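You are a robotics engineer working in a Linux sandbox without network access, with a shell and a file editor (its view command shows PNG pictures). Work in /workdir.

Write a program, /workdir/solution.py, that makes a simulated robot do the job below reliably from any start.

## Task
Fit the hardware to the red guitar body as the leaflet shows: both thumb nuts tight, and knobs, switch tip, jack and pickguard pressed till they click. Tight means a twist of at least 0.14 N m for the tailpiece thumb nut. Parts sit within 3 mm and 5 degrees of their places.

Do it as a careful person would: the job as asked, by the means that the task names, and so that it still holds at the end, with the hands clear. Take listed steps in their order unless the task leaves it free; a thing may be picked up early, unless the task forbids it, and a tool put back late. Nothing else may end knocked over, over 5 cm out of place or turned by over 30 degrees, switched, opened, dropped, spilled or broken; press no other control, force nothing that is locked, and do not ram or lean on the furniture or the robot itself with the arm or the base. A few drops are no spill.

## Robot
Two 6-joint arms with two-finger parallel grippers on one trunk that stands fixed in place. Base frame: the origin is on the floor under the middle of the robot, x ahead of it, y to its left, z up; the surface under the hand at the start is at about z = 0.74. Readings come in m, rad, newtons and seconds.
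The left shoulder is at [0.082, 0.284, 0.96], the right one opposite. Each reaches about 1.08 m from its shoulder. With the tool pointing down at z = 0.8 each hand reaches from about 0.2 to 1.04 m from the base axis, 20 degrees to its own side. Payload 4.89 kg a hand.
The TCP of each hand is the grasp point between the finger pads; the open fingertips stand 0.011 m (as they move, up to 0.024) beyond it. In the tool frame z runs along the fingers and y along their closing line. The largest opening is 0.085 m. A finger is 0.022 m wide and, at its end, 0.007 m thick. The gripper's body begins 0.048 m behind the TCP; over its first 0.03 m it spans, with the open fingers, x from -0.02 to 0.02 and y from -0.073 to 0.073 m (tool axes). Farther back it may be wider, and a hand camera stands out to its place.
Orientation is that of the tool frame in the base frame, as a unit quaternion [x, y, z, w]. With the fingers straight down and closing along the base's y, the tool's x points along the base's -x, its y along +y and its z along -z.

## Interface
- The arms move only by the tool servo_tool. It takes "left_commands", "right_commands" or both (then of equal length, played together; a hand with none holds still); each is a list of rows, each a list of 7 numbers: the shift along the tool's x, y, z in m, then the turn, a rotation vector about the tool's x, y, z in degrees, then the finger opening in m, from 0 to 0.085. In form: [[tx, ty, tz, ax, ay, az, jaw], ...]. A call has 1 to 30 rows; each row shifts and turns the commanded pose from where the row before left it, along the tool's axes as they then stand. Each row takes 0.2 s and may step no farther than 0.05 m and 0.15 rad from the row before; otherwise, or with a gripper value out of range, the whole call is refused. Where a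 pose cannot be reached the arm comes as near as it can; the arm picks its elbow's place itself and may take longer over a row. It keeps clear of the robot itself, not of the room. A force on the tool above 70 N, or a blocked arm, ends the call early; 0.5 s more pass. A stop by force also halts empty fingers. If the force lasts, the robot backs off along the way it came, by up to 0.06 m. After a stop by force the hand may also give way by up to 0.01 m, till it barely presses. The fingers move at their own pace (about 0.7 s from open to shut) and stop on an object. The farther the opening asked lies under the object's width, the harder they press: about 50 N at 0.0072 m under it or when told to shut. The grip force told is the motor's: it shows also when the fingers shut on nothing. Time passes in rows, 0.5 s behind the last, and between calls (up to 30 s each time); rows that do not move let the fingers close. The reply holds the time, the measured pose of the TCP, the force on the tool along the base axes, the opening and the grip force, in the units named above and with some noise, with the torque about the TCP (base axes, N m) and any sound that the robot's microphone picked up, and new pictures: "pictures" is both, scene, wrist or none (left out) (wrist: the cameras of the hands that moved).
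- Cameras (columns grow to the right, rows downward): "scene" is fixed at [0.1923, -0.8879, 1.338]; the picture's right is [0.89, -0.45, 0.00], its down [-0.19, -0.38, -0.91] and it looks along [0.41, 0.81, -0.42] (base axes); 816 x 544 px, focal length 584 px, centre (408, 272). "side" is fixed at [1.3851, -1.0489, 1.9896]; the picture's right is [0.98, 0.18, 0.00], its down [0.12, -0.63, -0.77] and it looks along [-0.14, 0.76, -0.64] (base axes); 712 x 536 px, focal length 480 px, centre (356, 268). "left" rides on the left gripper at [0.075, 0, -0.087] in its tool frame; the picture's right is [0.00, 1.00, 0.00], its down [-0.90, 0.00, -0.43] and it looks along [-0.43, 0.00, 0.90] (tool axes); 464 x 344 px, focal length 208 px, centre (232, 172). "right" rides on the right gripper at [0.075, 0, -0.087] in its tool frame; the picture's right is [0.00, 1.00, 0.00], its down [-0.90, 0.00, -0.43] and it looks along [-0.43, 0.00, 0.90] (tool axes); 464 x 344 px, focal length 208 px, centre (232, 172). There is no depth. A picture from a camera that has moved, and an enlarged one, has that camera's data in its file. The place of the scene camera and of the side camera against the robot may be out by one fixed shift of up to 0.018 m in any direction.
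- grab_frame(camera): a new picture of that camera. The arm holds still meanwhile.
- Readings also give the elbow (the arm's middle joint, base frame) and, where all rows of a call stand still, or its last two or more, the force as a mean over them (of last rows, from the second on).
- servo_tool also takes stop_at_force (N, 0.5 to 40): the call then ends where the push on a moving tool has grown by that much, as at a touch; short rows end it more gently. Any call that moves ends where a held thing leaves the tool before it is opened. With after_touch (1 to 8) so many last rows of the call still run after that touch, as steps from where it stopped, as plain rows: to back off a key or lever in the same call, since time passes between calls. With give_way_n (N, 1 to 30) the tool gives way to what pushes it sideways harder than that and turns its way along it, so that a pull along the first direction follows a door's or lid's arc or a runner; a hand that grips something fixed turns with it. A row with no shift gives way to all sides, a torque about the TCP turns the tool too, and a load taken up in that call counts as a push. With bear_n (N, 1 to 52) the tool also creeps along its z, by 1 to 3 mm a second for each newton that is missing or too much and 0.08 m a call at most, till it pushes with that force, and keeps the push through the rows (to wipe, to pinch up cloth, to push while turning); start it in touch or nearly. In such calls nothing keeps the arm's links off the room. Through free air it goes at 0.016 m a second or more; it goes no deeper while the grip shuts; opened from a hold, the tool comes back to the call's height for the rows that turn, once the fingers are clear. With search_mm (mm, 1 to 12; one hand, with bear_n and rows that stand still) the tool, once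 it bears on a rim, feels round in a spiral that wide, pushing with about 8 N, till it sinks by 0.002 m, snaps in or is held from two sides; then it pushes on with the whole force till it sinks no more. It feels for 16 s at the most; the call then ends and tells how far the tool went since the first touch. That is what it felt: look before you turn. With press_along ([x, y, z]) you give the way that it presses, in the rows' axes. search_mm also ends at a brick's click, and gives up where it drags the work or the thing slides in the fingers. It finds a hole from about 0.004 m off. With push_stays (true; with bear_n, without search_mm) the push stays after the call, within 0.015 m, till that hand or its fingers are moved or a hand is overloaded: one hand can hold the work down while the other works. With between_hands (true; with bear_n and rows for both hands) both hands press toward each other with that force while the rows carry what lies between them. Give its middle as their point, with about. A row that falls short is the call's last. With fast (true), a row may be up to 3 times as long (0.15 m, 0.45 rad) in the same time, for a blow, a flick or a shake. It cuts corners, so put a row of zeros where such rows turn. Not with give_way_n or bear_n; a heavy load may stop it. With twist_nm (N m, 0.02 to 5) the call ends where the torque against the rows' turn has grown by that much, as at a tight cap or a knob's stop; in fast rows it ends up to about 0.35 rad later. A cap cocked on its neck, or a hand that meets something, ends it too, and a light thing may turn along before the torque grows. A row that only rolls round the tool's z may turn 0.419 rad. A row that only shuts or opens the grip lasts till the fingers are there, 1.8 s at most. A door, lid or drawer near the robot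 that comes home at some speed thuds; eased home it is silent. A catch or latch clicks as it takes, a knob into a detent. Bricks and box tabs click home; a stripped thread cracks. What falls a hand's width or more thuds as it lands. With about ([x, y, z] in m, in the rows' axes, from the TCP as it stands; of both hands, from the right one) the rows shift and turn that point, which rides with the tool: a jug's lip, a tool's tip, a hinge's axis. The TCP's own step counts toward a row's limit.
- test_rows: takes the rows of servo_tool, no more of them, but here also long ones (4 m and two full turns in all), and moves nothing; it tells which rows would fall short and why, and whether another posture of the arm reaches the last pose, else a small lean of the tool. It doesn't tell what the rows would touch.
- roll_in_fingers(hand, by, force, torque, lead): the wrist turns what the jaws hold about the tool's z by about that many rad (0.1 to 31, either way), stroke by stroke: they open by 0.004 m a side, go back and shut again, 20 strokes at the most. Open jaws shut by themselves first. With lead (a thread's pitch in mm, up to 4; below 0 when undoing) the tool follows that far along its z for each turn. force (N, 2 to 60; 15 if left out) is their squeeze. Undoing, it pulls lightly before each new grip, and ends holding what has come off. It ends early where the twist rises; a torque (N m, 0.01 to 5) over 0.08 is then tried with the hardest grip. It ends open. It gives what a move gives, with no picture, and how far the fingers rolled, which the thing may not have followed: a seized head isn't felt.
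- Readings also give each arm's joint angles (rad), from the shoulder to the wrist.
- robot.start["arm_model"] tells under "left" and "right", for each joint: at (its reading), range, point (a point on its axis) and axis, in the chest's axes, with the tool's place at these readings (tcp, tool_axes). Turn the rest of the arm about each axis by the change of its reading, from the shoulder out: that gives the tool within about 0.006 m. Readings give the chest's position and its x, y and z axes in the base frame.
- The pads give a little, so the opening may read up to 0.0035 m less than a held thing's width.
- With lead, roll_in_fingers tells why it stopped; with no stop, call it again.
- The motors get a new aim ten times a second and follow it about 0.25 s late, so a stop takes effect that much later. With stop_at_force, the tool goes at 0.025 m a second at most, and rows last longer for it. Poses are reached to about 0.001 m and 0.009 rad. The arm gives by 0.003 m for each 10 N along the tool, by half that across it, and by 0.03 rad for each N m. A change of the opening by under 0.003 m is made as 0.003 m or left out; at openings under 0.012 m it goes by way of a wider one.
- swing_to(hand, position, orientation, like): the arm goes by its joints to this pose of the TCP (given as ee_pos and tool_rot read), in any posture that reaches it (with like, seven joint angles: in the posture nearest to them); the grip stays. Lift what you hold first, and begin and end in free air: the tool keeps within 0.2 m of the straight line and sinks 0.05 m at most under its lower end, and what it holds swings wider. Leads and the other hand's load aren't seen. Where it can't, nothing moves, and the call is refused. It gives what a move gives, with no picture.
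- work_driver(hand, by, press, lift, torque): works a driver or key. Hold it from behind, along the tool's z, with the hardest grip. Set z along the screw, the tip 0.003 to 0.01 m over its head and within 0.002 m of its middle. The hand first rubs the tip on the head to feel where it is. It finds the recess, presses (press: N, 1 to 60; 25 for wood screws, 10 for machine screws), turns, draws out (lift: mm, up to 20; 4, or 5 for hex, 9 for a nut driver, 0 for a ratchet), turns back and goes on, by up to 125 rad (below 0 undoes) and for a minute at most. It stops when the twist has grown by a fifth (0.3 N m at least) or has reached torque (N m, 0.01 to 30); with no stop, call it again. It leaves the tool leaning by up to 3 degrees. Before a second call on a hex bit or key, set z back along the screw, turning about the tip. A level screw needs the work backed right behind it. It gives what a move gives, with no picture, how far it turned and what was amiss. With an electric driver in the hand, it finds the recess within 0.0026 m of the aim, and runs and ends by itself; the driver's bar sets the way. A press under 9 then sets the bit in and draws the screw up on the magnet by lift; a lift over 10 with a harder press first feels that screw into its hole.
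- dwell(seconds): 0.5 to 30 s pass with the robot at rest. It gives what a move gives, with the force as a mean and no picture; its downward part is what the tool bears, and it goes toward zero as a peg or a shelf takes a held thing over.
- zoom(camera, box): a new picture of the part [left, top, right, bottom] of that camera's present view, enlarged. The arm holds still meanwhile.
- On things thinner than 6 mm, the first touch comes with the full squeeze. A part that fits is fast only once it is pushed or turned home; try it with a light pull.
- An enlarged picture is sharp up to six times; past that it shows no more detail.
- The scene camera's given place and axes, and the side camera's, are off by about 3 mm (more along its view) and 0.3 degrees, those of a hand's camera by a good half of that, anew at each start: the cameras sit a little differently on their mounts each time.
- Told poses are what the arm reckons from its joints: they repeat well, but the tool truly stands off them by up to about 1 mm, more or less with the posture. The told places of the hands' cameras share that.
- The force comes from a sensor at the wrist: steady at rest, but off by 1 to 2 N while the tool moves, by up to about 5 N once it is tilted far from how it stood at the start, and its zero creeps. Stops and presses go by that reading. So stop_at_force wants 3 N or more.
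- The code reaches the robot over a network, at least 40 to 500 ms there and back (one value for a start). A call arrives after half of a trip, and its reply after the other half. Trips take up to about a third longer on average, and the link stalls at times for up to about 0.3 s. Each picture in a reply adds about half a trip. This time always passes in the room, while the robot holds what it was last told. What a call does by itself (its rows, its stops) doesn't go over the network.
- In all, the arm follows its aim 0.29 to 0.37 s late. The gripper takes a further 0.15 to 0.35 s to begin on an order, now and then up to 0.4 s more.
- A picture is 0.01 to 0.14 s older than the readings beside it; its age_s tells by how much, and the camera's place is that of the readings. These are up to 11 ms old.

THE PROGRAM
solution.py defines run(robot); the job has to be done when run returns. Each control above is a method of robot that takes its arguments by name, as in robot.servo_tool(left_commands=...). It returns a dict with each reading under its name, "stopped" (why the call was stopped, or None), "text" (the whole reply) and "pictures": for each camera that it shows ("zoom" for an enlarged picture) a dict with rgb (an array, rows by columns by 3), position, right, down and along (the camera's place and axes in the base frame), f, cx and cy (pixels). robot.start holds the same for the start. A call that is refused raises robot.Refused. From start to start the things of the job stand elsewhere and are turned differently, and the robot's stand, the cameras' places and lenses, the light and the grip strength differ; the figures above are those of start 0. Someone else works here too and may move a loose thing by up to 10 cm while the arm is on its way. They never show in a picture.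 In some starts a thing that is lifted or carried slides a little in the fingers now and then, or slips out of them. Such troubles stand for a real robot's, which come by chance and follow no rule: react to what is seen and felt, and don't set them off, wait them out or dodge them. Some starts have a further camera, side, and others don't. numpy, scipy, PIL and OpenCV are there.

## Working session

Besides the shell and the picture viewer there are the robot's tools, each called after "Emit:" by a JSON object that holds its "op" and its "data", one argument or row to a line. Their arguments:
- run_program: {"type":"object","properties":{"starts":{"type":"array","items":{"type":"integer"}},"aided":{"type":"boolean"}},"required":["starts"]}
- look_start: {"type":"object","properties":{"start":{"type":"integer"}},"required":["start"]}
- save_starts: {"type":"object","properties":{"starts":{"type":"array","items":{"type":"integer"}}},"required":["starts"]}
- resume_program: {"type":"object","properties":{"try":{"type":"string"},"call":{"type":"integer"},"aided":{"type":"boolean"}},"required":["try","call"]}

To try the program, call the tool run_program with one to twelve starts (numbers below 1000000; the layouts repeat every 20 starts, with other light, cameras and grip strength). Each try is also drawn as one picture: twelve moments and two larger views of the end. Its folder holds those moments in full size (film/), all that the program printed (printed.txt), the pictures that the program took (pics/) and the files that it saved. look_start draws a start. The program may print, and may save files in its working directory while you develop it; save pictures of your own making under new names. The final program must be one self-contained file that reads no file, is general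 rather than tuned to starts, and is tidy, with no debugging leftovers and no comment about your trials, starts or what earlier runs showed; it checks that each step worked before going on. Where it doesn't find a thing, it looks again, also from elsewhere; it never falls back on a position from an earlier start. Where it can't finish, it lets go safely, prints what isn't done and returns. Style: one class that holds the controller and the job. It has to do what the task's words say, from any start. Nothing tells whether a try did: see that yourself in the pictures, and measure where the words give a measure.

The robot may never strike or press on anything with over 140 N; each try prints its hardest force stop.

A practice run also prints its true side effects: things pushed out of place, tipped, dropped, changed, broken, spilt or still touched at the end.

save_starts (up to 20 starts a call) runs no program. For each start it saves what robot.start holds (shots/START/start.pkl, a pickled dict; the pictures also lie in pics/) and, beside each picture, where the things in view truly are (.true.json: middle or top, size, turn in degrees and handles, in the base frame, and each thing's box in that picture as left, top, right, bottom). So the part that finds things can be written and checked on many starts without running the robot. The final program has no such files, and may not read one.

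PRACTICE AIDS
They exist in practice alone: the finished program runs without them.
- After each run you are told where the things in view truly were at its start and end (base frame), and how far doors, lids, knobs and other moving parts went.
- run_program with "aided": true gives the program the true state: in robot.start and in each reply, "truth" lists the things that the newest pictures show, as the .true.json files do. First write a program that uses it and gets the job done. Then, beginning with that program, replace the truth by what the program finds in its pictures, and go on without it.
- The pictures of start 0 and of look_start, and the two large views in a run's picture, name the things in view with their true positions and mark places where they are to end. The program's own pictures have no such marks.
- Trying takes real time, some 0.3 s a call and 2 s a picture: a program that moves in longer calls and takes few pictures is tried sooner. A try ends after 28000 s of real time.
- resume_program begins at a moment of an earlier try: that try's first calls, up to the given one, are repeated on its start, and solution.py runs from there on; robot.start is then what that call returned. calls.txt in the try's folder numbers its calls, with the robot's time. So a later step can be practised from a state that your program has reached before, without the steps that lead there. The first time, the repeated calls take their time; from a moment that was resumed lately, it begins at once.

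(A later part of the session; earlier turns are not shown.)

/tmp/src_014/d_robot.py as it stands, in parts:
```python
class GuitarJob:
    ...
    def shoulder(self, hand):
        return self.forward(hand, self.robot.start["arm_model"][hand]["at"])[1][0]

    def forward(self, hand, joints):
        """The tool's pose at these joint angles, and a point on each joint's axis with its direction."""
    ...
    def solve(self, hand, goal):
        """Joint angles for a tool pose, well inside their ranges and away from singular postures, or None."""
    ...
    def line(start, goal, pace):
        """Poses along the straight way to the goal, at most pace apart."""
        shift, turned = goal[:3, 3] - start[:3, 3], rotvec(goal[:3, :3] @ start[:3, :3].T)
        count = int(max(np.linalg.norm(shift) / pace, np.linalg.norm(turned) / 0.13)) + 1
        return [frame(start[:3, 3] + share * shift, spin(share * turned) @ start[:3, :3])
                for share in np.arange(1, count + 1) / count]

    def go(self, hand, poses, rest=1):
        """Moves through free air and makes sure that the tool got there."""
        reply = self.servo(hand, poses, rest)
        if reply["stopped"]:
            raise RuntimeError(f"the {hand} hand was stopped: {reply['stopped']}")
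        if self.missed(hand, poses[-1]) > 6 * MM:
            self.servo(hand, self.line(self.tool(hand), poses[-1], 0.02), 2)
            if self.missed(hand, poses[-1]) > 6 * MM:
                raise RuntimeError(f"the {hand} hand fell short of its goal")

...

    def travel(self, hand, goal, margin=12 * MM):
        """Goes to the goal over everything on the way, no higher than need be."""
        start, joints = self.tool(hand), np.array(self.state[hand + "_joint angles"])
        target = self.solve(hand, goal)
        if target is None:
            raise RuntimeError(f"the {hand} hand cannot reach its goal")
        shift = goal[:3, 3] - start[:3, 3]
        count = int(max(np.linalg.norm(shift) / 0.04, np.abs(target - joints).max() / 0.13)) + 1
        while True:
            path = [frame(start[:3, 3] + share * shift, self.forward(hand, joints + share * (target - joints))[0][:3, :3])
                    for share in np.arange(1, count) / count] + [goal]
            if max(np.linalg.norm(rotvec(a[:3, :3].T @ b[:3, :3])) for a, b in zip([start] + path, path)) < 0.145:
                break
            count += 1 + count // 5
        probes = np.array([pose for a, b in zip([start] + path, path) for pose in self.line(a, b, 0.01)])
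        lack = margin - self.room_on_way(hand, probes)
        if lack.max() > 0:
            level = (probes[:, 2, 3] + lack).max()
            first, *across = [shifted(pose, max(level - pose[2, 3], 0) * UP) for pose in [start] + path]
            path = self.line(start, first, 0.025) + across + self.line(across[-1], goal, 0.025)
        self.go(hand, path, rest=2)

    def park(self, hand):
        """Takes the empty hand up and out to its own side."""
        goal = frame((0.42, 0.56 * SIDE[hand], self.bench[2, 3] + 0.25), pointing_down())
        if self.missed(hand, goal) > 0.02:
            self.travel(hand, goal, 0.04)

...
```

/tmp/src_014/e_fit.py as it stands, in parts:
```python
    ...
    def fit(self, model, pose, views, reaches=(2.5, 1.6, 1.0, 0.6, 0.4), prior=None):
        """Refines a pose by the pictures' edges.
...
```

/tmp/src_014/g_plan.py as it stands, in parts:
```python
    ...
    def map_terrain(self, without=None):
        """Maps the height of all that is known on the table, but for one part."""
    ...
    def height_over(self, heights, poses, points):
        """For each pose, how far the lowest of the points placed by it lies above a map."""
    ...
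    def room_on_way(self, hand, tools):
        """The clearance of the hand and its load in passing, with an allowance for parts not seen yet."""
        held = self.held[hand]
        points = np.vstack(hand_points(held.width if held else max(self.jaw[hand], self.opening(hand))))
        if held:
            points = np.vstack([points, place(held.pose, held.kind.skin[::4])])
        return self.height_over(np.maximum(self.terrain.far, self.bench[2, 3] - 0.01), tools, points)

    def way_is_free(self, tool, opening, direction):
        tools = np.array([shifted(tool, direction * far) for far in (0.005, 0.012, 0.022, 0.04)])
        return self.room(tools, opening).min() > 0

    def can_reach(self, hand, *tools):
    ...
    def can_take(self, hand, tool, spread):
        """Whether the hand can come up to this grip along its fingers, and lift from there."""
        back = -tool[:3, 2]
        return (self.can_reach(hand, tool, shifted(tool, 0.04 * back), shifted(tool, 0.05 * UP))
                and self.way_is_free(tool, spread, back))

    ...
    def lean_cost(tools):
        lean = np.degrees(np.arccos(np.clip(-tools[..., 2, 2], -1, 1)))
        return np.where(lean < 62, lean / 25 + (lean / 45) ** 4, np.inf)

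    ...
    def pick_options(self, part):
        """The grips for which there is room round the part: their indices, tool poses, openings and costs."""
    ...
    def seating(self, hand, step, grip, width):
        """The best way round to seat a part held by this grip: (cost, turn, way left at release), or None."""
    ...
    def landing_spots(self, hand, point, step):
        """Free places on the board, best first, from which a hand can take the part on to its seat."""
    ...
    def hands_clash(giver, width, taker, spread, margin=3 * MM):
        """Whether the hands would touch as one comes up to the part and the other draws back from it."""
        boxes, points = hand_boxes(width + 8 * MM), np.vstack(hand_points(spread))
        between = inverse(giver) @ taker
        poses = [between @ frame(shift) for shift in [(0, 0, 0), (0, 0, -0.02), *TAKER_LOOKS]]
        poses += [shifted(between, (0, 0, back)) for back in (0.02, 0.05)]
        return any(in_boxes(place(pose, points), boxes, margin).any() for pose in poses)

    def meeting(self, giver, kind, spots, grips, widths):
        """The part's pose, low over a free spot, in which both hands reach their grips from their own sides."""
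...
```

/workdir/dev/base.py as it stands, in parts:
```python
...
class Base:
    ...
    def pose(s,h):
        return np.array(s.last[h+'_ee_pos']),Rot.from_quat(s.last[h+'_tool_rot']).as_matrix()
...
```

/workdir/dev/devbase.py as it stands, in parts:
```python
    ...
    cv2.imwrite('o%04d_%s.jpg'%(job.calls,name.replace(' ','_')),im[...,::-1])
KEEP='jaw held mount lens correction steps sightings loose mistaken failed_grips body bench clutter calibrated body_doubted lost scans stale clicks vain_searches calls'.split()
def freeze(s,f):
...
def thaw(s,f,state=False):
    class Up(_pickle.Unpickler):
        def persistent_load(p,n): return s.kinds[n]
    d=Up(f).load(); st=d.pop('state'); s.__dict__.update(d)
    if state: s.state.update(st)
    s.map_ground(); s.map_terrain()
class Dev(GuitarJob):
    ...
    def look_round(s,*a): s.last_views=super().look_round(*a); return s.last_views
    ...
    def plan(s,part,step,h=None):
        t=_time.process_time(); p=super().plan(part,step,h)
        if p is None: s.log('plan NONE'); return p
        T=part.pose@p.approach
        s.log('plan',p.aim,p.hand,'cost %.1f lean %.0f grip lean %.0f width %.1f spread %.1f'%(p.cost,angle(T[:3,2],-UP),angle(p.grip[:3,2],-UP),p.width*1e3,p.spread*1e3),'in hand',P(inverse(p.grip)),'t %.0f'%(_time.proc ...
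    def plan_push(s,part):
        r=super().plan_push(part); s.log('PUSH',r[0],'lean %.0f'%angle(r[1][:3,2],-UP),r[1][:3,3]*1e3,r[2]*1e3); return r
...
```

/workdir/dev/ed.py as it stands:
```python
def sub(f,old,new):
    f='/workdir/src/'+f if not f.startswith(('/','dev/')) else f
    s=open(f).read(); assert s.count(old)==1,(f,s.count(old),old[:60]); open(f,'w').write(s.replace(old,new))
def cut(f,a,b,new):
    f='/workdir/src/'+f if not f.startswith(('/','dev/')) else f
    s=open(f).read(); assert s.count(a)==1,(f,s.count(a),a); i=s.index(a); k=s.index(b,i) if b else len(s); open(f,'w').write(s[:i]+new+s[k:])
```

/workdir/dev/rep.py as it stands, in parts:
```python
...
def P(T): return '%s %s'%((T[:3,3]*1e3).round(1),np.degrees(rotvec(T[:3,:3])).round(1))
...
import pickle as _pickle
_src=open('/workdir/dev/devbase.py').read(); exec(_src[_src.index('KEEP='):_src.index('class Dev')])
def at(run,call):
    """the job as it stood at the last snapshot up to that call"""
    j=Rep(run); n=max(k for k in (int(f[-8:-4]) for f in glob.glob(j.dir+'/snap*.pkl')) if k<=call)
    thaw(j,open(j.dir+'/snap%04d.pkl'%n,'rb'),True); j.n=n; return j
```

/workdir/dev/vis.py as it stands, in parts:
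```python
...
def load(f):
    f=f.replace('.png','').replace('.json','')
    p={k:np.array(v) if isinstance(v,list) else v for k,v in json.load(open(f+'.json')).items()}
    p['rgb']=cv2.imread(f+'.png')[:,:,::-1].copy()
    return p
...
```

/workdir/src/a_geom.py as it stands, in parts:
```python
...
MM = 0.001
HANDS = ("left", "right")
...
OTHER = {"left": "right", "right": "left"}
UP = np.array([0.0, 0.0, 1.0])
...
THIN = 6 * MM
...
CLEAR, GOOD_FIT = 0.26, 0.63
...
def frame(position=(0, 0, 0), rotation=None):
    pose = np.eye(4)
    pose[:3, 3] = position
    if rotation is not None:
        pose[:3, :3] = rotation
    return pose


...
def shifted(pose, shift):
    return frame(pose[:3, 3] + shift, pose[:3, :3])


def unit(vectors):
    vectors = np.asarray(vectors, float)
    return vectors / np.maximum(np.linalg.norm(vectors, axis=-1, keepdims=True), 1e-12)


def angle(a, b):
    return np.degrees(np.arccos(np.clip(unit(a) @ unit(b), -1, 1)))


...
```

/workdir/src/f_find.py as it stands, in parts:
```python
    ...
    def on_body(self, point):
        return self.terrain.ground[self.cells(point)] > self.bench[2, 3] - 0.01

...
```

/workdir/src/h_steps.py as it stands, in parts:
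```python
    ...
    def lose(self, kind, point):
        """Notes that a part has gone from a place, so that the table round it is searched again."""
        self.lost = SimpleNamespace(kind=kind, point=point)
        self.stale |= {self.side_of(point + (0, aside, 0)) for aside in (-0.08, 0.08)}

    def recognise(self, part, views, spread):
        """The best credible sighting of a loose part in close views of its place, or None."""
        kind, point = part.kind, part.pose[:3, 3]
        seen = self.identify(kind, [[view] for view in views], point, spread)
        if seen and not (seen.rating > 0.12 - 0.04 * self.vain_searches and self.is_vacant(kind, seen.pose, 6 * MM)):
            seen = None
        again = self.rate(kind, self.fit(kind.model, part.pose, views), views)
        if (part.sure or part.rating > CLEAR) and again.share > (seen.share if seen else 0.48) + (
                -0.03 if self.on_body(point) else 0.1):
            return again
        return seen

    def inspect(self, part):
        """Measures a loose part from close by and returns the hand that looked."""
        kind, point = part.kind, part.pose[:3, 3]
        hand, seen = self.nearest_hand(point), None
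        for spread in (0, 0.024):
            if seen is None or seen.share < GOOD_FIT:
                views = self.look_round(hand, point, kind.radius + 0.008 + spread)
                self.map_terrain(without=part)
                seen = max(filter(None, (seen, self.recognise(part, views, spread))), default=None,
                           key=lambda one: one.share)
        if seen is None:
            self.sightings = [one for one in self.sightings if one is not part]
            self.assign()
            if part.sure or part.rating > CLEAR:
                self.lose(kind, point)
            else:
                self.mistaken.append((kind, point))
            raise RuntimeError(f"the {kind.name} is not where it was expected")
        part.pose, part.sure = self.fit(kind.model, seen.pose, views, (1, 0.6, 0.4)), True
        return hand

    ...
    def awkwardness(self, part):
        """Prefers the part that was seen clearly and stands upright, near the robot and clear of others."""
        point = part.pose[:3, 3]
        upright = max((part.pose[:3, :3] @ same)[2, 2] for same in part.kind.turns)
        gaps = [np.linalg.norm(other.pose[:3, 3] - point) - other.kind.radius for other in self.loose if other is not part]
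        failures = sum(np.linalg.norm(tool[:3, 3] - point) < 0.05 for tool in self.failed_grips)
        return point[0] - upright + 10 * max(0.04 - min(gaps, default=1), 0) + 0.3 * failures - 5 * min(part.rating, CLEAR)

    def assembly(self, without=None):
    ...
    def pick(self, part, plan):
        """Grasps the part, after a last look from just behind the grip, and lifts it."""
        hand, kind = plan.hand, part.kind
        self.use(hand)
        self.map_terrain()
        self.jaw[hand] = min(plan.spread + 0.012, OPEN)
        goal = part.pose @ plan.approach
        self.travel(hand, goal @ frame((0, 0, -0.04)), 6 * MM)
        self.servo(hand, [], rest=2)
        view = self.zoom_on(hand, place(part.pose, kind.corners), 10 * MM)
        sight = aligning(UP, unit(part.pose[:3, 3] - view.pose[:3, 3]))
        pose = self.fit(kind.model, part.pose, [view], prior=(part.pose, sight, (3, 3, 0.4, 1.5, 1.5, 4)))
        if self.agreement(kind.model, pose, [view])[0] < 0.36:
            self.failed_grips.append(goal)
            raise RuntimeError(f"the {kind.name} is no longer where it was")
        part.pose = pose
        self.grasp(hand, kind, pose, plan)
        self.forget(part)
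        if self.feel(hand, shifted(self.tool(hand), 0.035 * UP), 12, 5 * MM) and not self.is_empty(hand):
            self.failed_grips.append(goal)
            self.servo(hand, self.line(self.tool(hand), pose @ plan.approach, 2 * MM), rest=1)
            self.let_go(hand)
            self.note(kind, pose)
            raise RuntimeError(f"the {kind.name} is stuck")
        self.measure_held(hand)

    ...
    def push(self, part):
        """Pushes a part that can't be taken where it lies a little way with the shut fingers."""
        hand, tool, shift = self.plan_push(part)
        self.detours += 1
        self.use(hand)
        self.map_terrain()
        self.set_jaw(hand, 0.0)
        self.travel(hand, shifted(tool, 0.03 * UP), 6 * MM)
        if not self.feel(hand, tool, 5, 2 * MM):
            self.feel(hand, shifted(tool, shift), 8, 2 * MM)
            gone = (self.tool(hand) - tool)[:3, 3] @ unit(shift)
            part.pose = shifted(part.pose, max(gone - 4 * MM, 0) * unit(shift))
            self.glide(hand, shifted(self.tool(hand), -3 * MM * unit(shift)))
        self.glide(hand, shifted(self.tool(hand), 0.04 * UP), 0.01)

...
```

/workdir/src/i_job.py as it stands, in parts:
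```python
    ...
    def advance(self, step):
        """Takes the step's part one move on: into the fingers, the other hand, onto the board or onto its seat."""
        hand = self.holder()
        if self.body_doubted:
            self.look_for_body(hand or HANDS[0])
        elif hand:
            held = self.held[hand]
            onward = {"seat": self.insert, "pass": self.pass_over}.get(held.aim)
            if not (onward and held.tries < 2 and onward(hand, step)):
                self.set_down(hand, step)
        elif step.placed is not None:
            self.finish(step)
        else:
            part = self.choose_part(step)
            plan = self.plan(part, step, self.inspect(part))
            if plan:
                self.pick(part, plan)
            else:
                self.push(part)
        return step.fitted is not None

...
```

```bash
cd /workdir && python3 - <<'E'
exec(open('dev/ed.py').read())
cut('d_robot.py','    def travel(self','    def park(self','''    def within_reach(self, hand, pose):
        """The pose, drawn in toward the shoulder as far as it takes for the arm to reach it."""
        outward = (pose[:3, 3] - self.shoulder(hand)) * (1, 1, 0)
        pulls = np.arange(0, np.linalg.norm(outward) - 0.72, 0.01)
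        poses = (shifted(pose, -pull * unit(outward)) for pull in pulls)
        return next((one for one in poses if self.solve(hand, one) is not None), pose)

    def way_to(self, hand, goal):
        """Poses along the straight way to the goal, in which the tool turns as the joints would turn it."""
        start, joints = self.tool(hand), np.array(self.state[hand + "_joint angles"])
        target = self.solve(hand, goal)
        if target is None:
            raise RuntimeError(f"the {hand} hand cannot reach its goal")
        shift, change = goal[:3, 3] - start[:3, 3], target - joints
        count = int(max(np.linalg.norm(shift) / 0.04, np.abs(change).max() / 0.125)) + 1
        return [start] + [frame(start[:3, 3] + share * shift, self.forward(hand, joints + share * change)[0][:3, :3])
                          for share in np.arange(1, count) / count] + [goal]

    def travel(self, hand, goal, margin=12 * MM):
        """Goes to the goal over everything on the way, no higher than need be."""
        way, level = self.way_to(hand, goal), 0.0
        for _ in range(4):
            across = [self.within_reach(hand, shifted(pose, max(level - pose[2, 3], 0) * UP)) for pose in way]
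            probes = np.array(self.through(across, 0.01))
            lack = margin - self.room_on_way(hand, probes)
            if lack.max() < 0.5 * MM:
                break
            level = max(level, (probes[:, 2, 3] + lack).max())
        self.go(hand, self.through([way[0], across[0]], 0.025) + self.through(across, 0.045)
                + self.through([across[-1], goal], 0.025), rest=2)

''')
sub('d_robot.py','''    def go(self, hand, poses, rest=1):''','''    def through(self, corners, pace):
        return [pose for a, b in zip(corners, corners[1:]) if not np.allclose(a, b) for pose in self.line(a, b, pace)]

    def go(self, hand, poses, rest=1):''')
s=open('src/h_steps.py').read()
s=s.replace('''            self.failed_grips.append(goal)
''','').replace('''        goal = part.pose @ plan.approach
        self.travel(''','''        goal = part.pose @ plan.approach
        self.tried_grips.append(goal)
        self.travel(''')
open('src/h_steps.py','w').write(s)
sub('h_steps.py','''        gaps = [np.linalg.norm(other.pose[:3, 3] - point) - other.kind.radius for other in self.loose if other is not part]
        failures = sum(np.linalg.norm(tool[:3, 3] - point) < 0.05 for tool in self.failed_grips)
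        return point[0] - upright + 10 * max(0.04 - min(gaps, default=1), 0) + 0.3 * failures - 5 * min(part.rating, CLEAR)
''','''        gap = min((np.linalg.norm(other.pose[:3, 3] - point) - other.kind.radius
                   for other in self.loose if other is not part), default=1)
        return point[0] - upright + 10 * max(0.04 - gap, 0) + 0.3 * self.tries_at(part) - 5 * min(part.rating, CLEAR)

    def tries_at(self, part):
        return sum(np.linalg.norm(tool[:3, 3] - part.pose[:3, 3]) < part.kind.radius + 0.02 for tool in self.tried_grips)
''')
sub('h_steps.py','''        hand, tool, shift = self.plan_push(part)
''','''        self.tried_grips.append(part.pose)
        hand, tool, shift = self.plan_push(part)
''')
sub('i_job.py','''            if plan:
                self.pick''','''            if plan and (self.tries_at(part) % 6 < 5 or self.on_body(part.pose[:3, 3])):
                self.pick''')
sub('h_steps.py','''        for spread in (0, 0.024):
            if seen is None or seen.share < GOOD_FIT:
                views = self.look_round(hand, point, kind.radius + 0.008 + spread)
                self.map_terrain(without=part)
                seen = max(filter(None, (seen, self.recognise(part, views, spread))), default=None,
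                           key=lambda one: one.share)
''','''        for spread in (0, 0.024):
            views = self.look_round(hand, point, kind.radius + 0.008 + spread)
            self.map_terrain(without=part)
            seen = max(filter(None, (seen, self.recognise(part, views, spread))), default=None, key=self.weight)
            if seen.share > GOOD_FIT if seen else part.rating < CLEAR:
                break
''')
sub('h_steps.py','''            if part.sure or part.rating > CLEAR:
                self.lose(kind, point)
            else:''','''            if part.rating > CLEAR:
                self.lose(kind, point)
            else:''')
sub('h_steps.py','''        part.pose, part.sure = self.fit(kind.model, seen.pose, views, (1, 0.6, 0.4)), True
''','''        part.pose, part.rating, part.sure = self.fit(kind.model, seen.pose, views, (1, 0.6, 0.4)), 1.0, True
''')
sub('h_steps.py','''        if (part.sure or part.rating > CLEAR) and again.share > (seen.share if seen else 0.48) + (
                -0.03 if self.on_body(point) else 0.1):
            return again
        return seen
''','''        needed = (seen.share if seen else 0.48) + (-0.03 if self.on_body(point) else 0.1)
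        return again if part.rating > CLEAR and again.share > needed else seen
''')
sub('f_find.py','(part.sure or part.rating > CLEAR)','part.rating > CLEAR')
E
sed -i 's/failed_grips/tried_grips/g' src/*.py; sed -i 's/failed_grips/tried_grips/' dev/devbase.py
python3 - <<'E'
exec(open('/workdir/dev/ed.py').read())
sub('dev/devbase.py',"d=Up(f).load(); st=d.pop('state');","d=Up(f).load(); st=d.pop('state'); d.pop('failed_grips',0);")
E
grep -n "tried_grips\|\.sure" src/*.py; dev/lg.sh 014_start158 1000 1300 200 | grep -v "  >" | head -70
```

```text
src/d_robot.py:18:        self.sightings, self.loose, self.mistaken, self.tried_grips = [], [], [], []
src/f_find.py:246:        return sighting.sure + sighting.share + sighting.rating + 0.3 * sighting.kind.edge_length
src/f_find.py:254:            if one.sure or (wanted and one.rating > least and self.is_vacant(one.kind, one.pose, 6 * MM)):
src/g_plan.py:112:        for tool in self.tried_grips:
src/h_steps.py:55:                          or (one.sure and self.on_body(one.pose[:3, 3]))]
src/h_steps.py:131:        part.pose, part.rating, part.sure = self.fit(kind.model, seen.pose, views, (1, 0.6, 0.4)), 1.0, True
src/h_steps.py:157:        return sum(np.linalg.norm(tool[:3, 3] - part.pose[:3, 3]) < part.kind.radius + 0.02 for tool in self.tried_grips)
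src/h_steps.py:210:        self.tried_grips.append(goal)
src/h_steps.py:250:        self.tried_grips.append(part.pose)
[1006 2363s]   body 0.69 [-0.6  1.   0.5] [-0.   0.   0.1]
[1006 2363s] EXAM switch tip ok share 0.72 aside 0.1 above 0.2 lean 0.1 fast | truth d [ 1.2  0.6 -0.6] tilt 0
[1012 2376s] inspect pickguard [ 611.2 -293.7  757.5] tilt 30.9 share 0.82 rating 0.62 | truth d [-0.8  0.3  0.5] tilt 31
[1012 2376s] plan NONE
[1012 2376s] TROUBLE no way found to get at the pickguard
[1018 2400s] inspect pickguard [ 611.2 -293.7  757.6] tilt 31.0 share 0.82 rating 0.62 | truth d [-0.8  0.3  0.6] tilt 31
[1018 2400s] plan NONE
[1018 2400s] TROUBLE no way found to get at the pickguard
[1024 2423s] inspect pickguard [ 611.1 -293.7  757.2] tilt 30.9 share 0.83 rating 0.62 | truth d [-0.9  0.3  0.2] tilt 31
[1024 2423s] plan NONE
[1024 2423s] TROUBLE no way found to get at the pickguard
[1030 2447s] inspect pickguard [ 611.2 -293.7  757.4] tilt 31.0 share 0.80 rating 0.59 | truth d [-0.8  0.3  0.4] tilt 31
[1030 2447s] plan NONE
[1030 2447s] TROUBLE no way found to get at the pickguard
[1036 2471s] inspect pickguard [ 611.  -293.6  757.5] tilt 31.0 share 0.83 rating 0.63 | truth d [-1.   0.4  0.5] tilt 31
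[1036 2471s] plan NONE
[1036 2471s] TROUBLE no way found to get at the pickguard
[1042 2502s] inspect pickguard [ 611.  -293.8  757.7] tilt 31.0 share 0.82 rating 0.62 | truth d [-1.   0.2  0.7] tilt 31
[1042 2502s] plan NONE
[1042 2502s] TROUBLE no way found to get at the pickguard
[1048 2525s] inspect pickguard [ 611.2 -293.8  757.6] tilt 31.0 share 0.82 rating 0.61 | truth d [-0.8  0.2  0.6] tilt 31
[1048 2525s] plan NONE
[1048 2525s] TROUBLE no way found to get at the pickguard
[1054 2555s] inspect pickguard [ 611.1 -293.6  757.4] tilt 30.9 share 0.81 rating 0.61 | truth d [-0.9  0.4  0.4] tilt 31
[1054 2555s] plan NONE
[1054 2555s] TROUBLE no way found to get at the pickguard
[1060 2585s] inspect pickguard [ 611.1 -293.8  757.4] tilt 31.0 share 0.82 rating 0.62 | truth d [-0.9  0.2  0.4] tilt 31
[1060 2585s] plan NONE
[1060 2585s] TROUBLE no way found to get at the pickguard
[1066 2609s] inspect pickguard [ 611.3 -293.8  757.3] tilt 30.9 share 0.83 rating 0.63 | truth d [-0.7  0.2  0.3] tilt 31
[1066 2609s] plan NONE
[1066 2609s] TROUBLE no way found to get at the pickguard
[1072 2640s] inspect pickguard [ 611.3 -293.7  757.3] tilt 30.9 share 0.82 rating 0.62 | truth d [-0.7  0.3  0.3] tilt 31
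[1072 2640s] plan NONE
[1072 2640s] TROUBLE no way found to get at the pickguard
[1078 2672s] inspect pickguard [ 611.2 -293.8  757.5] tilt 30.9 share 0.83 rating 0.63 | truth d [-0.8  0.2  0.5] tilt 31
[1078 2672s] plan NONE
[1078 2672s] TROUBLE no way found to get at the pickguard
[1084 2705s] inspect pickguard [ 611.1 -293.7  757.4] tilt 30.8 share 0.82 rating 0.61 | truth d [-0.9  0.3  0.4] tilt 31
[1084 2705s] plan NONE
[1084 2705s] TROUBLE no way found to get at the pickguard
[1090 2738s] inspect pickguard [ 611.1 -293.7  757.6] tilt 31.0 share 0.83 rating 0.63 | truth d [-0.9  0.3  0.6] tilt 31
[1090 2738s] plan NONE
[1090 2738s] TROUBLE no way found to get at the pickguard
[1096 2762s] inspect pickguard [ 611.1 -293.8  757.4] tilt 31.0 share 0.82 rating 0.61 | truth d [-0.9  0.2  0.4] tilt 31
[1096 2762s] plan NONE
[1096 2762s] TROUBLE no way found to get at the pickguard
[1102 2787s] inspect pickguard [ 611.2 -293.7  757.3] tilt 31.0 share 0.81 rating 0.60 | truth d [-0.8  0.3  0.3] tilt 31
[1102 2787s] plan NONE
[1102 2787s] TROUBLE no way found to get at the pickguard
[1108 2822s] inspect pickguard [ 611.2 -293.8  757.4] tilt 30.9 share 0.83 rating 0.63 | truth d [-0.8  0.2  0.4] tilt 31
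[1108 2822s] plan NONE
[1108 2822s] TROUBLE no way found to get at the pickguard
[1114 2848s] inspect pickguard [ 611.1 -293.8  757.5] tilt 31.0 share 0.83 rating 0.62 | truth d [-0.9  0.2  0.5] tilt 31
[1114 2848s] plan NONE
[1114 2848s] TROUBLE no way found to get at the pickguard
[1120 2873s] inspect pickguard [ 611.2 -293.9  757.3] tilt 30.9 share 0.78 rating 0.56 | truth d [-0.8  0.1  0.3] tilt 31
[1120 2873s] plan pass right cost 20.2 lean 35 grip lean 90 width 2.5 spread 49.0 in hand [20.  -6.7 33.1] [   0.  -127.3 -127.3] t 3
[1123 2883s]   last look 0.89
[1134 2909s]   held 0.00  [0. 0. 0.] [0. 0. 0.] w 2.7
[1135 2912s]   held 0.00  [0. 0. 0.] [0. 0. 0.] w 2.7
[1151 2946s]   offered 0.76 [-0.1  4.1  0.1] [0.2 0.  3.3] at [ 628.4 -237.5  818.5] taker in hand [-28.   -3.4  20.7] [  -0. -180.   -0.] leans 46 45
[1151 2946s]   last look 0.11
[1166 2981s]   held 0.72  [-0.5 -0.3  0.3] [ 0.  -0.4 -0.3] w 41.1
[1173 2994s]   body 0.66 [ 2.  -1.2  0.9] [ 0. -0.  0.]
[1174 2994s]   held 0.82  [ 0.2  0.1 -0.3] [-0.2  0.1 -0.1] w 41.1
[1178 3005s]     over [ 0.2 -0.  10.9] F [ 0.7 -0.9 -0.4] w 41.1
[1179 3008s]     felt [ 0.3 -0.2  7.4] F [ 0.5 -1.3  0.9] w 41.1
[1180 3010s]     felt [ 0.5 -0.3  7.4] F [ 0.7 -0.7  1.4] w 41.1
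[1181 3015s]     searched [1.  1.5 0.5] F [-4.   2.1  4.9] w 41.1
```

```bash
cd /workdir && cat > /tmp/t7.py <<'E'
exec(open('/workdir/dev/rep.py').read())
j=at('014_start158',1020); print(j.n)
part=[p for p in j.loose if p.kind.name=='pickguard'][0]; kind=part.kind; print(P(part.pose),part.pose[:3,:3].round(2).tolist(),part.sure)
print([(p.kind.name,(p.pose[:3,3]*1e3).round().tolist()) for p in j.loose])
j.map_terrain(without=part)
print('gap',j.height_over(j.terrain.ground, part.pose[None], part.kind.skin)*1e3)
index,tools,spreads,costs=j.pick_options(part)
print(len(index))
for k in np.argsort(costs)[:40]:
    T=tools[k]; print('%.1f'%costs[k],'w %.1f'%(kind.grips.width[index[k]]*1e3),'lean %.0f'%angle(T[:3,2],-UP),'spread %.0f'%(spreads[k]*1e3),T[:3,3]*1e3,(T[:3,2]).round(2).tolist(),[(j.can_reach(h,T),j.can_reach(h,shifted(T,0.05*UP)),j.can_reach(h,shifted(T,-0.04*T[:3,2]))) for h in HANDS],j.way_is_free(T,spreads[k],-T[:3,2]))
j.map_terrain()
cv2.imwrite('/workdir/view/a.png',cv2.resize((np.clip((j.terrain.near[150:550,300:800]-0.738)/0.06,0,1)*255).astype(np.uint8),None,fx=1.5,fy=1.5))
a=cv2.imread('/workdir/view/a.png'); b=cv2.imread(j.dir+'/o1018_insp_pickguard.jpg'); b=cv2.resize(b,None,fx=a.shape[0]/b.shape[0],fy=a.shape[0]/b.shape[0]); cv2.imwrite('/workdir/view/a.png',np.hstack([a,b[:a.shape[0]]]))
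E
OMP_NUM_THREADS=1 python3 /tmp/t7.py
```

```text
1018
[ 611.2 -293.7  757.6] [-30.4   7.2 -25.8] [[0.9, 0.38, 0.23], [-0.45, 0.77, 0.46], [-0.0, -0.51, 0.86]] True
[('pickguard', [611.0, -294.0, 758.0]), ('patch plug', [819.0, -452.0, 748.0]), ('patch plug', [819.0, -494.0, 748.0]), ('patch plug', [819.0, -536.0, 748.0]), ('patch plug', [820.0, 558.0, 747.0]), ('patch plug', [820.0, 474.0, 747.0]), ('patch plug', [820.0, 516.0, 747.0]), ('patch plug', [819.0, 432.0, 748.0])]
gap [-1.1]
14
7.4 w 2.5 lean 35 spread 52 [ 587.1 -286.   791.9] [0.26, 0.51, -0.82] [(False, False, False), (True, True, True)] True
7.4 w 2.5 lean 35 spread 52 [ 587.1 -286.   791.9] [0.26, 0.51, -0.82] [(False, False, False), (False, False, False)] True
7.5 w 2.5 lean 43 spread 41 [ 584.7 -290.7  787.7] [0.3, 0.61, -0.73] [(False, False, False), (True, True, True)] True
7.5 w 2.5 lean 43 spread 41 [ 584.7 -290.7  787.7] [0.3, 0.61, -0.73] [(False, False, False), (False, False, False)] True
8.7 w 2.5 lean 51 spread 25 [ 582.7 -294.8  782.7] [0.35, 0.7, -0.63] [(False, False, False), (False, False, False)] True
8.7 w 2.5 lean 51 spread 25 [ 582.7 -294.8  782.7] [0.35, 0.7, -0.63] [(False, False, False), (True, True, True)] True
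9.1 w 2.5 lean 42 spread 52 [ 578.7 -280.4  790.1] [0.61, 0.28, -0.74] [(True, True, True), (True, True, True)] True
9.1 w 2.5 lean 42 spread 52 [ 578.7 -280.4  790.1] [0.61, 0.28, -0.74] [(True, True, True), (True, True, True)] True
9.9 w 2.5 lean 49 spread 35 [ 576.5 -284.9  786.1] [0.65, 0.37, -0.66] [(True, True, True), (True, True, True)] True
9.9 w 2.5 lean 49 spread 35 [ 576.5 -284.9  786.1] [0.65, 0.37, -0.66] [(True, True, True), (True, True, True)] True
10.7 w 2.5 lean 42 spread 49 [ 591.1 -289.2  793.6] [0.61, 0.28, -0.74] [(True, True, True), (True, True, True)] True
10.7 w 2.5 lean 42 spread 49 [ 591.1 -289.2  793.6] [0.61, 0.28, -0.74] [(True, True, True), (True, True, True)] True
13.8 w 2.5 lean 55 spread 21 [ 574.5 -288.8  781.3] [0.69, 0.44, -0.57] [(True, True, True), (True, True, True)] True
13.8 w 2.5 lean 55 spread 21 [ 574.5 -288.8  781.3] [0.69, 0.44, -0.57] [(True, True, True), (True, True, True)] True
```

View /workdir/view/a.png

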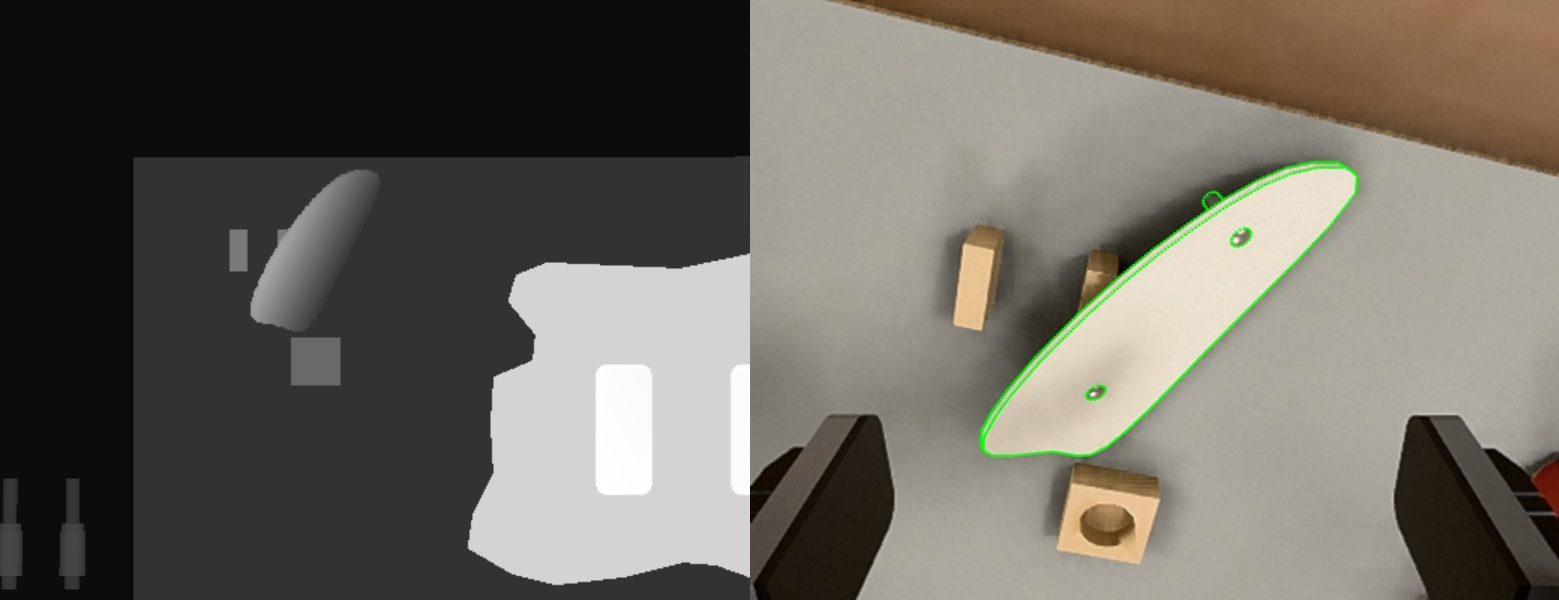

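```bash
cd /workdir && cat > /tmp/t7.py <<'E'
exec(open('/workdir/dev/rep.py').read())
import collections
j=at('014_start158',1020)
part=[p for p in j.loose if p.kind.name=='pickguard'][0]; kind=part.kind; step=j.steps[-1]
j.map_terrain(without=part); j.seatings={}
index,tools,spreads,costs=j.pick_options(part)
grips=kind.grips
for k in np.argsort(costs):
  for giver in HANDS:
    if not j.can_take(giver,tools[k],spreads[k]): continue
    grip,width=grips.pose[index[k]],grips.width[index[k]]; taker=OTHER[giver]
    spots=j.landing_spots(giver,part.pose[:3,3],step)
    apart = np.degrees(np.arccos(np.clip(grips.pose[:, :3, 2] @ grip[:3, 2], -1, 1)))
    c = grips.cost + j.lean_cost(grips.pose) + np.maximum(apart - 90, 0) / 20
    c[(apart < 60) | (apart > 135) | (grips.width < THIN)] = np.inf
    cnt=collections.Counter(); first=None
    for n,q in enumerate(np.argsort(c)[:np.isfinite(c).sum()]):
        key=(taker,q)
        if key not in j.seatings: j.seatings[key]=j.seating(taker,step,grips.pose[q],grips.width[q])
        if j.seatings[key] is None: cnt['seat']+=1
        elif j.hands_clash(grip,width,grips.pose[q],grips.width[q]+14*MM): cnt['clash']+=1
        elif cnt['meet']>15 or j.meeting(giver,kind,spots,(grip,grips.pose[q]),(width,grips.width[q])) is None: cnt['meet']+=1
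        else:
            cnt['ok']+=1; first=first or (n,c[q],P(grips.pose[q]))
            if cnt['ok']>2: break
    print(giver,'%.1f'%costs[k],grip[:3,3]*1e3,grip[:3,2].round(2).tolist(),grip[:3,0].round(2).tolist(),dict(cnt),first)
print(spots)
E
OMP_NUM_THREADS=1 python3 /tmp/t7.py
```

```text
right 7.4 [-25.  -24.6   6.7] [0.0, 1.0, 0.0] [-1.0, 0.0, -0.0] {'seat': 768, 'clash': 122, 'ok': 3} (534, np.float64(4.6641975308641985), '[35.7  0.2 25.2] [-173.9   -0.    46.6]')
right 7.5 [-25.  -24.6   6.7] [0.0, 1.0, 0.0] [-1.0, 0.0, -0.0] {'seat': 768, 'clash': 122, 'ok': 3} (534, np.float64(4.6641975308641985), '[35.7  0.2 25.2] [-173.9   -0.    46.6]')
right 8.7 [-25.  -24.6   6.7] [0.0, 1.0, 0.0] [-1.0, 0.0, -0.0] {'seat': 768, 'clash': 122, 'ok': 3} (534, np.float64(4.6641975308641985), '[35.7  0.2 25.2] [-173.9   -0.    46.6]')
left 9.1 [-35.  -22.4   6.7] [0.42, 0.91, 0.0] [0.91, -0.42, 0.0] {'seat': 974, 'clash': 166, 'ok': 3} (758, np.float64(5.274151615386638), '[35.7  0.2 25.2] [  -0. -150.   -0.]')
right 9.1 [-35.  -22.4   6.7] [0.42, 0.91, 0.0] [0.91, -0.42, 0.0] {'seat': 974, 'clash': 166, 'ok': 3} (758, np.float64(5.274151615386638), '[35.7  0.2 25.2] [  -0. -150.   -0.]')
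left 9.1 [-35.  -22.4   6.7] [0.42, 0.91, 0.0] [-0.91, 0.42, -0.0] {'seat': 974, 'clash': 166, 'ok': 3} (758, np.float64(5.274151615386638), '[35.7  0.2 25.2] [  -0. -150.   -0.]')
right 9.1 [-35.  -22.4   6.7] [0.42, 0.91, 0.0] [-0.91, 0.42, -0.0] {'seat': 974, 'clash': 166, 'ok': 3} (758, np.float64(5.274151615386638), '[35.7  0.2 25.2] [  -0. -150.   -0.]')
left 9.9 [-35.  -22.4   6.7] [0.42, 0.91, 0.0] [-0.91, 0.42, -0.0] {'seat': 974, 'clash': 166, 'ok': 3} (758, np.float64(5.274151615386638), '[35.7  0.2 25.2] [  -0. -150.   -0.]')
right 9.9 [-35.  -22.4   6.7] [0.42, 0.91, 0.0] [-0.91, 0.42, -0.0] {'seat': 974, 'clash': 166, 'ok': 3} (758, np.float64(5.274151615386638), '[35.7  0.2 25.2] [  -0. -150.   -0.]')
left 9.9 [-35.  -22.4   6.7] [0.42, 0.91, 0.0] [0.91, -0.42, 0.0] {'seat': 974, 'clash': 166, 'ok': 3} (758, np.float64(5.274151615386638), '[35.7  0.2 25.2] [  -0. -150.   -0.]')
right 9.9 [-35.  -22.4   6.7] [0.42, 0.91, 0.0] [0.91, -0.42, 0.0] {'seat': 974, 'clash': 166, 'ok': 3} (758, np.float64(5.274151615386638), '[35.7  0.2 25.2] [  -0. -150.   -0.]')
left 10.7 [-20.  -26.6   6.7] [0.42, 0.91, 0.0] [0.91, -0.42, 0.0] {'seat': 974, 'clash': 166, 'ok': 3} (758, np.float64(5.274151615386638), '[35.7  0.2 25.2] [  -0. -150.   -0.]')
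right 10.7 [-20.  -26.6   6.7] [0.42, 0.91, 0.0] [0.91, -0.42, 0.0] {'seat': 974, 'clash': 166, 'ok': 3} (758, np.float64(5.274151615386638), '[35.7  0.2 25.2] [  -0. -150.   -0.]')
left 10.7 [-20.  -26.6   6.7] [0.42, 0.91, 0.0] [-0.91, 0.42, -0.0] {'seat': 974, 'clash': 166, 'ok': 3} (758, np.float64(5.274151615386638), '[35.7  0.2 25.2] [  -0. -150.   -0.]')
right 10.7 [-20.  -26.6   6.7] [0.42, 0.91, 0.0] [-0.91, 0.42, -0.0] {'seat': 974, 'clash': 166, 'ok': 3} (758, np.float64(5.274151615386638), '[35.7  0.2 25.2] [  -0. -150.   -0.]')
left 13.8 [-35.  -22.4   6.7] [0.42, 0.91, 0.0] [-0.91, 0.42, -0.0] {'seat': 974, 'clash': 166, 'ok': 3} (758, np.float64(5.274151615386638), '[35.7  0.2 25.2] [  -0. -150.   -0.]')
right 13.8 [-35.  -22.4   6.7] [0.42, 0.91, 0.0] [-0.91, 0.42, -0.0] {'seat': 974, 'clash': 166, 'ok': 3} (758, np.float64(5.274151615386638), '[35.7  0.2 25.2] [  -0. -150.   -0.]')
left 13.8 [-35.  -22.4   6.7] [0.42, 0.91, 0.0] [0.91, -0.42, 0.0] {'seat': 974, 'clash': 166, 'ok': 3} (758, np.float64(5.274151615386638), '[35.7  0.2 25.2] [  -0. -150.   -0.]')
right 13.8 [-35.  -22.4   6.7] [0.42, 0.91, 0.0] [0.91, -0.42, 0.0] {'seat': 974, 'clash': 166, 'ok': 3} (758, np.float64(5.274151615386638), '[35.7  0.2 25.2] [  -0. -150.   -0.]')
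[array([ 0.6, -0.3,  0.7]), array([ 0.6, -0.2,  0.7]), array([ 0.7, -0.4,  0.7]), array([ 0.7, -0.2,  0.7]), array([ 0.6, -0.2,  0.7]), array([ 0.7, -0.4,  0.7])]
```

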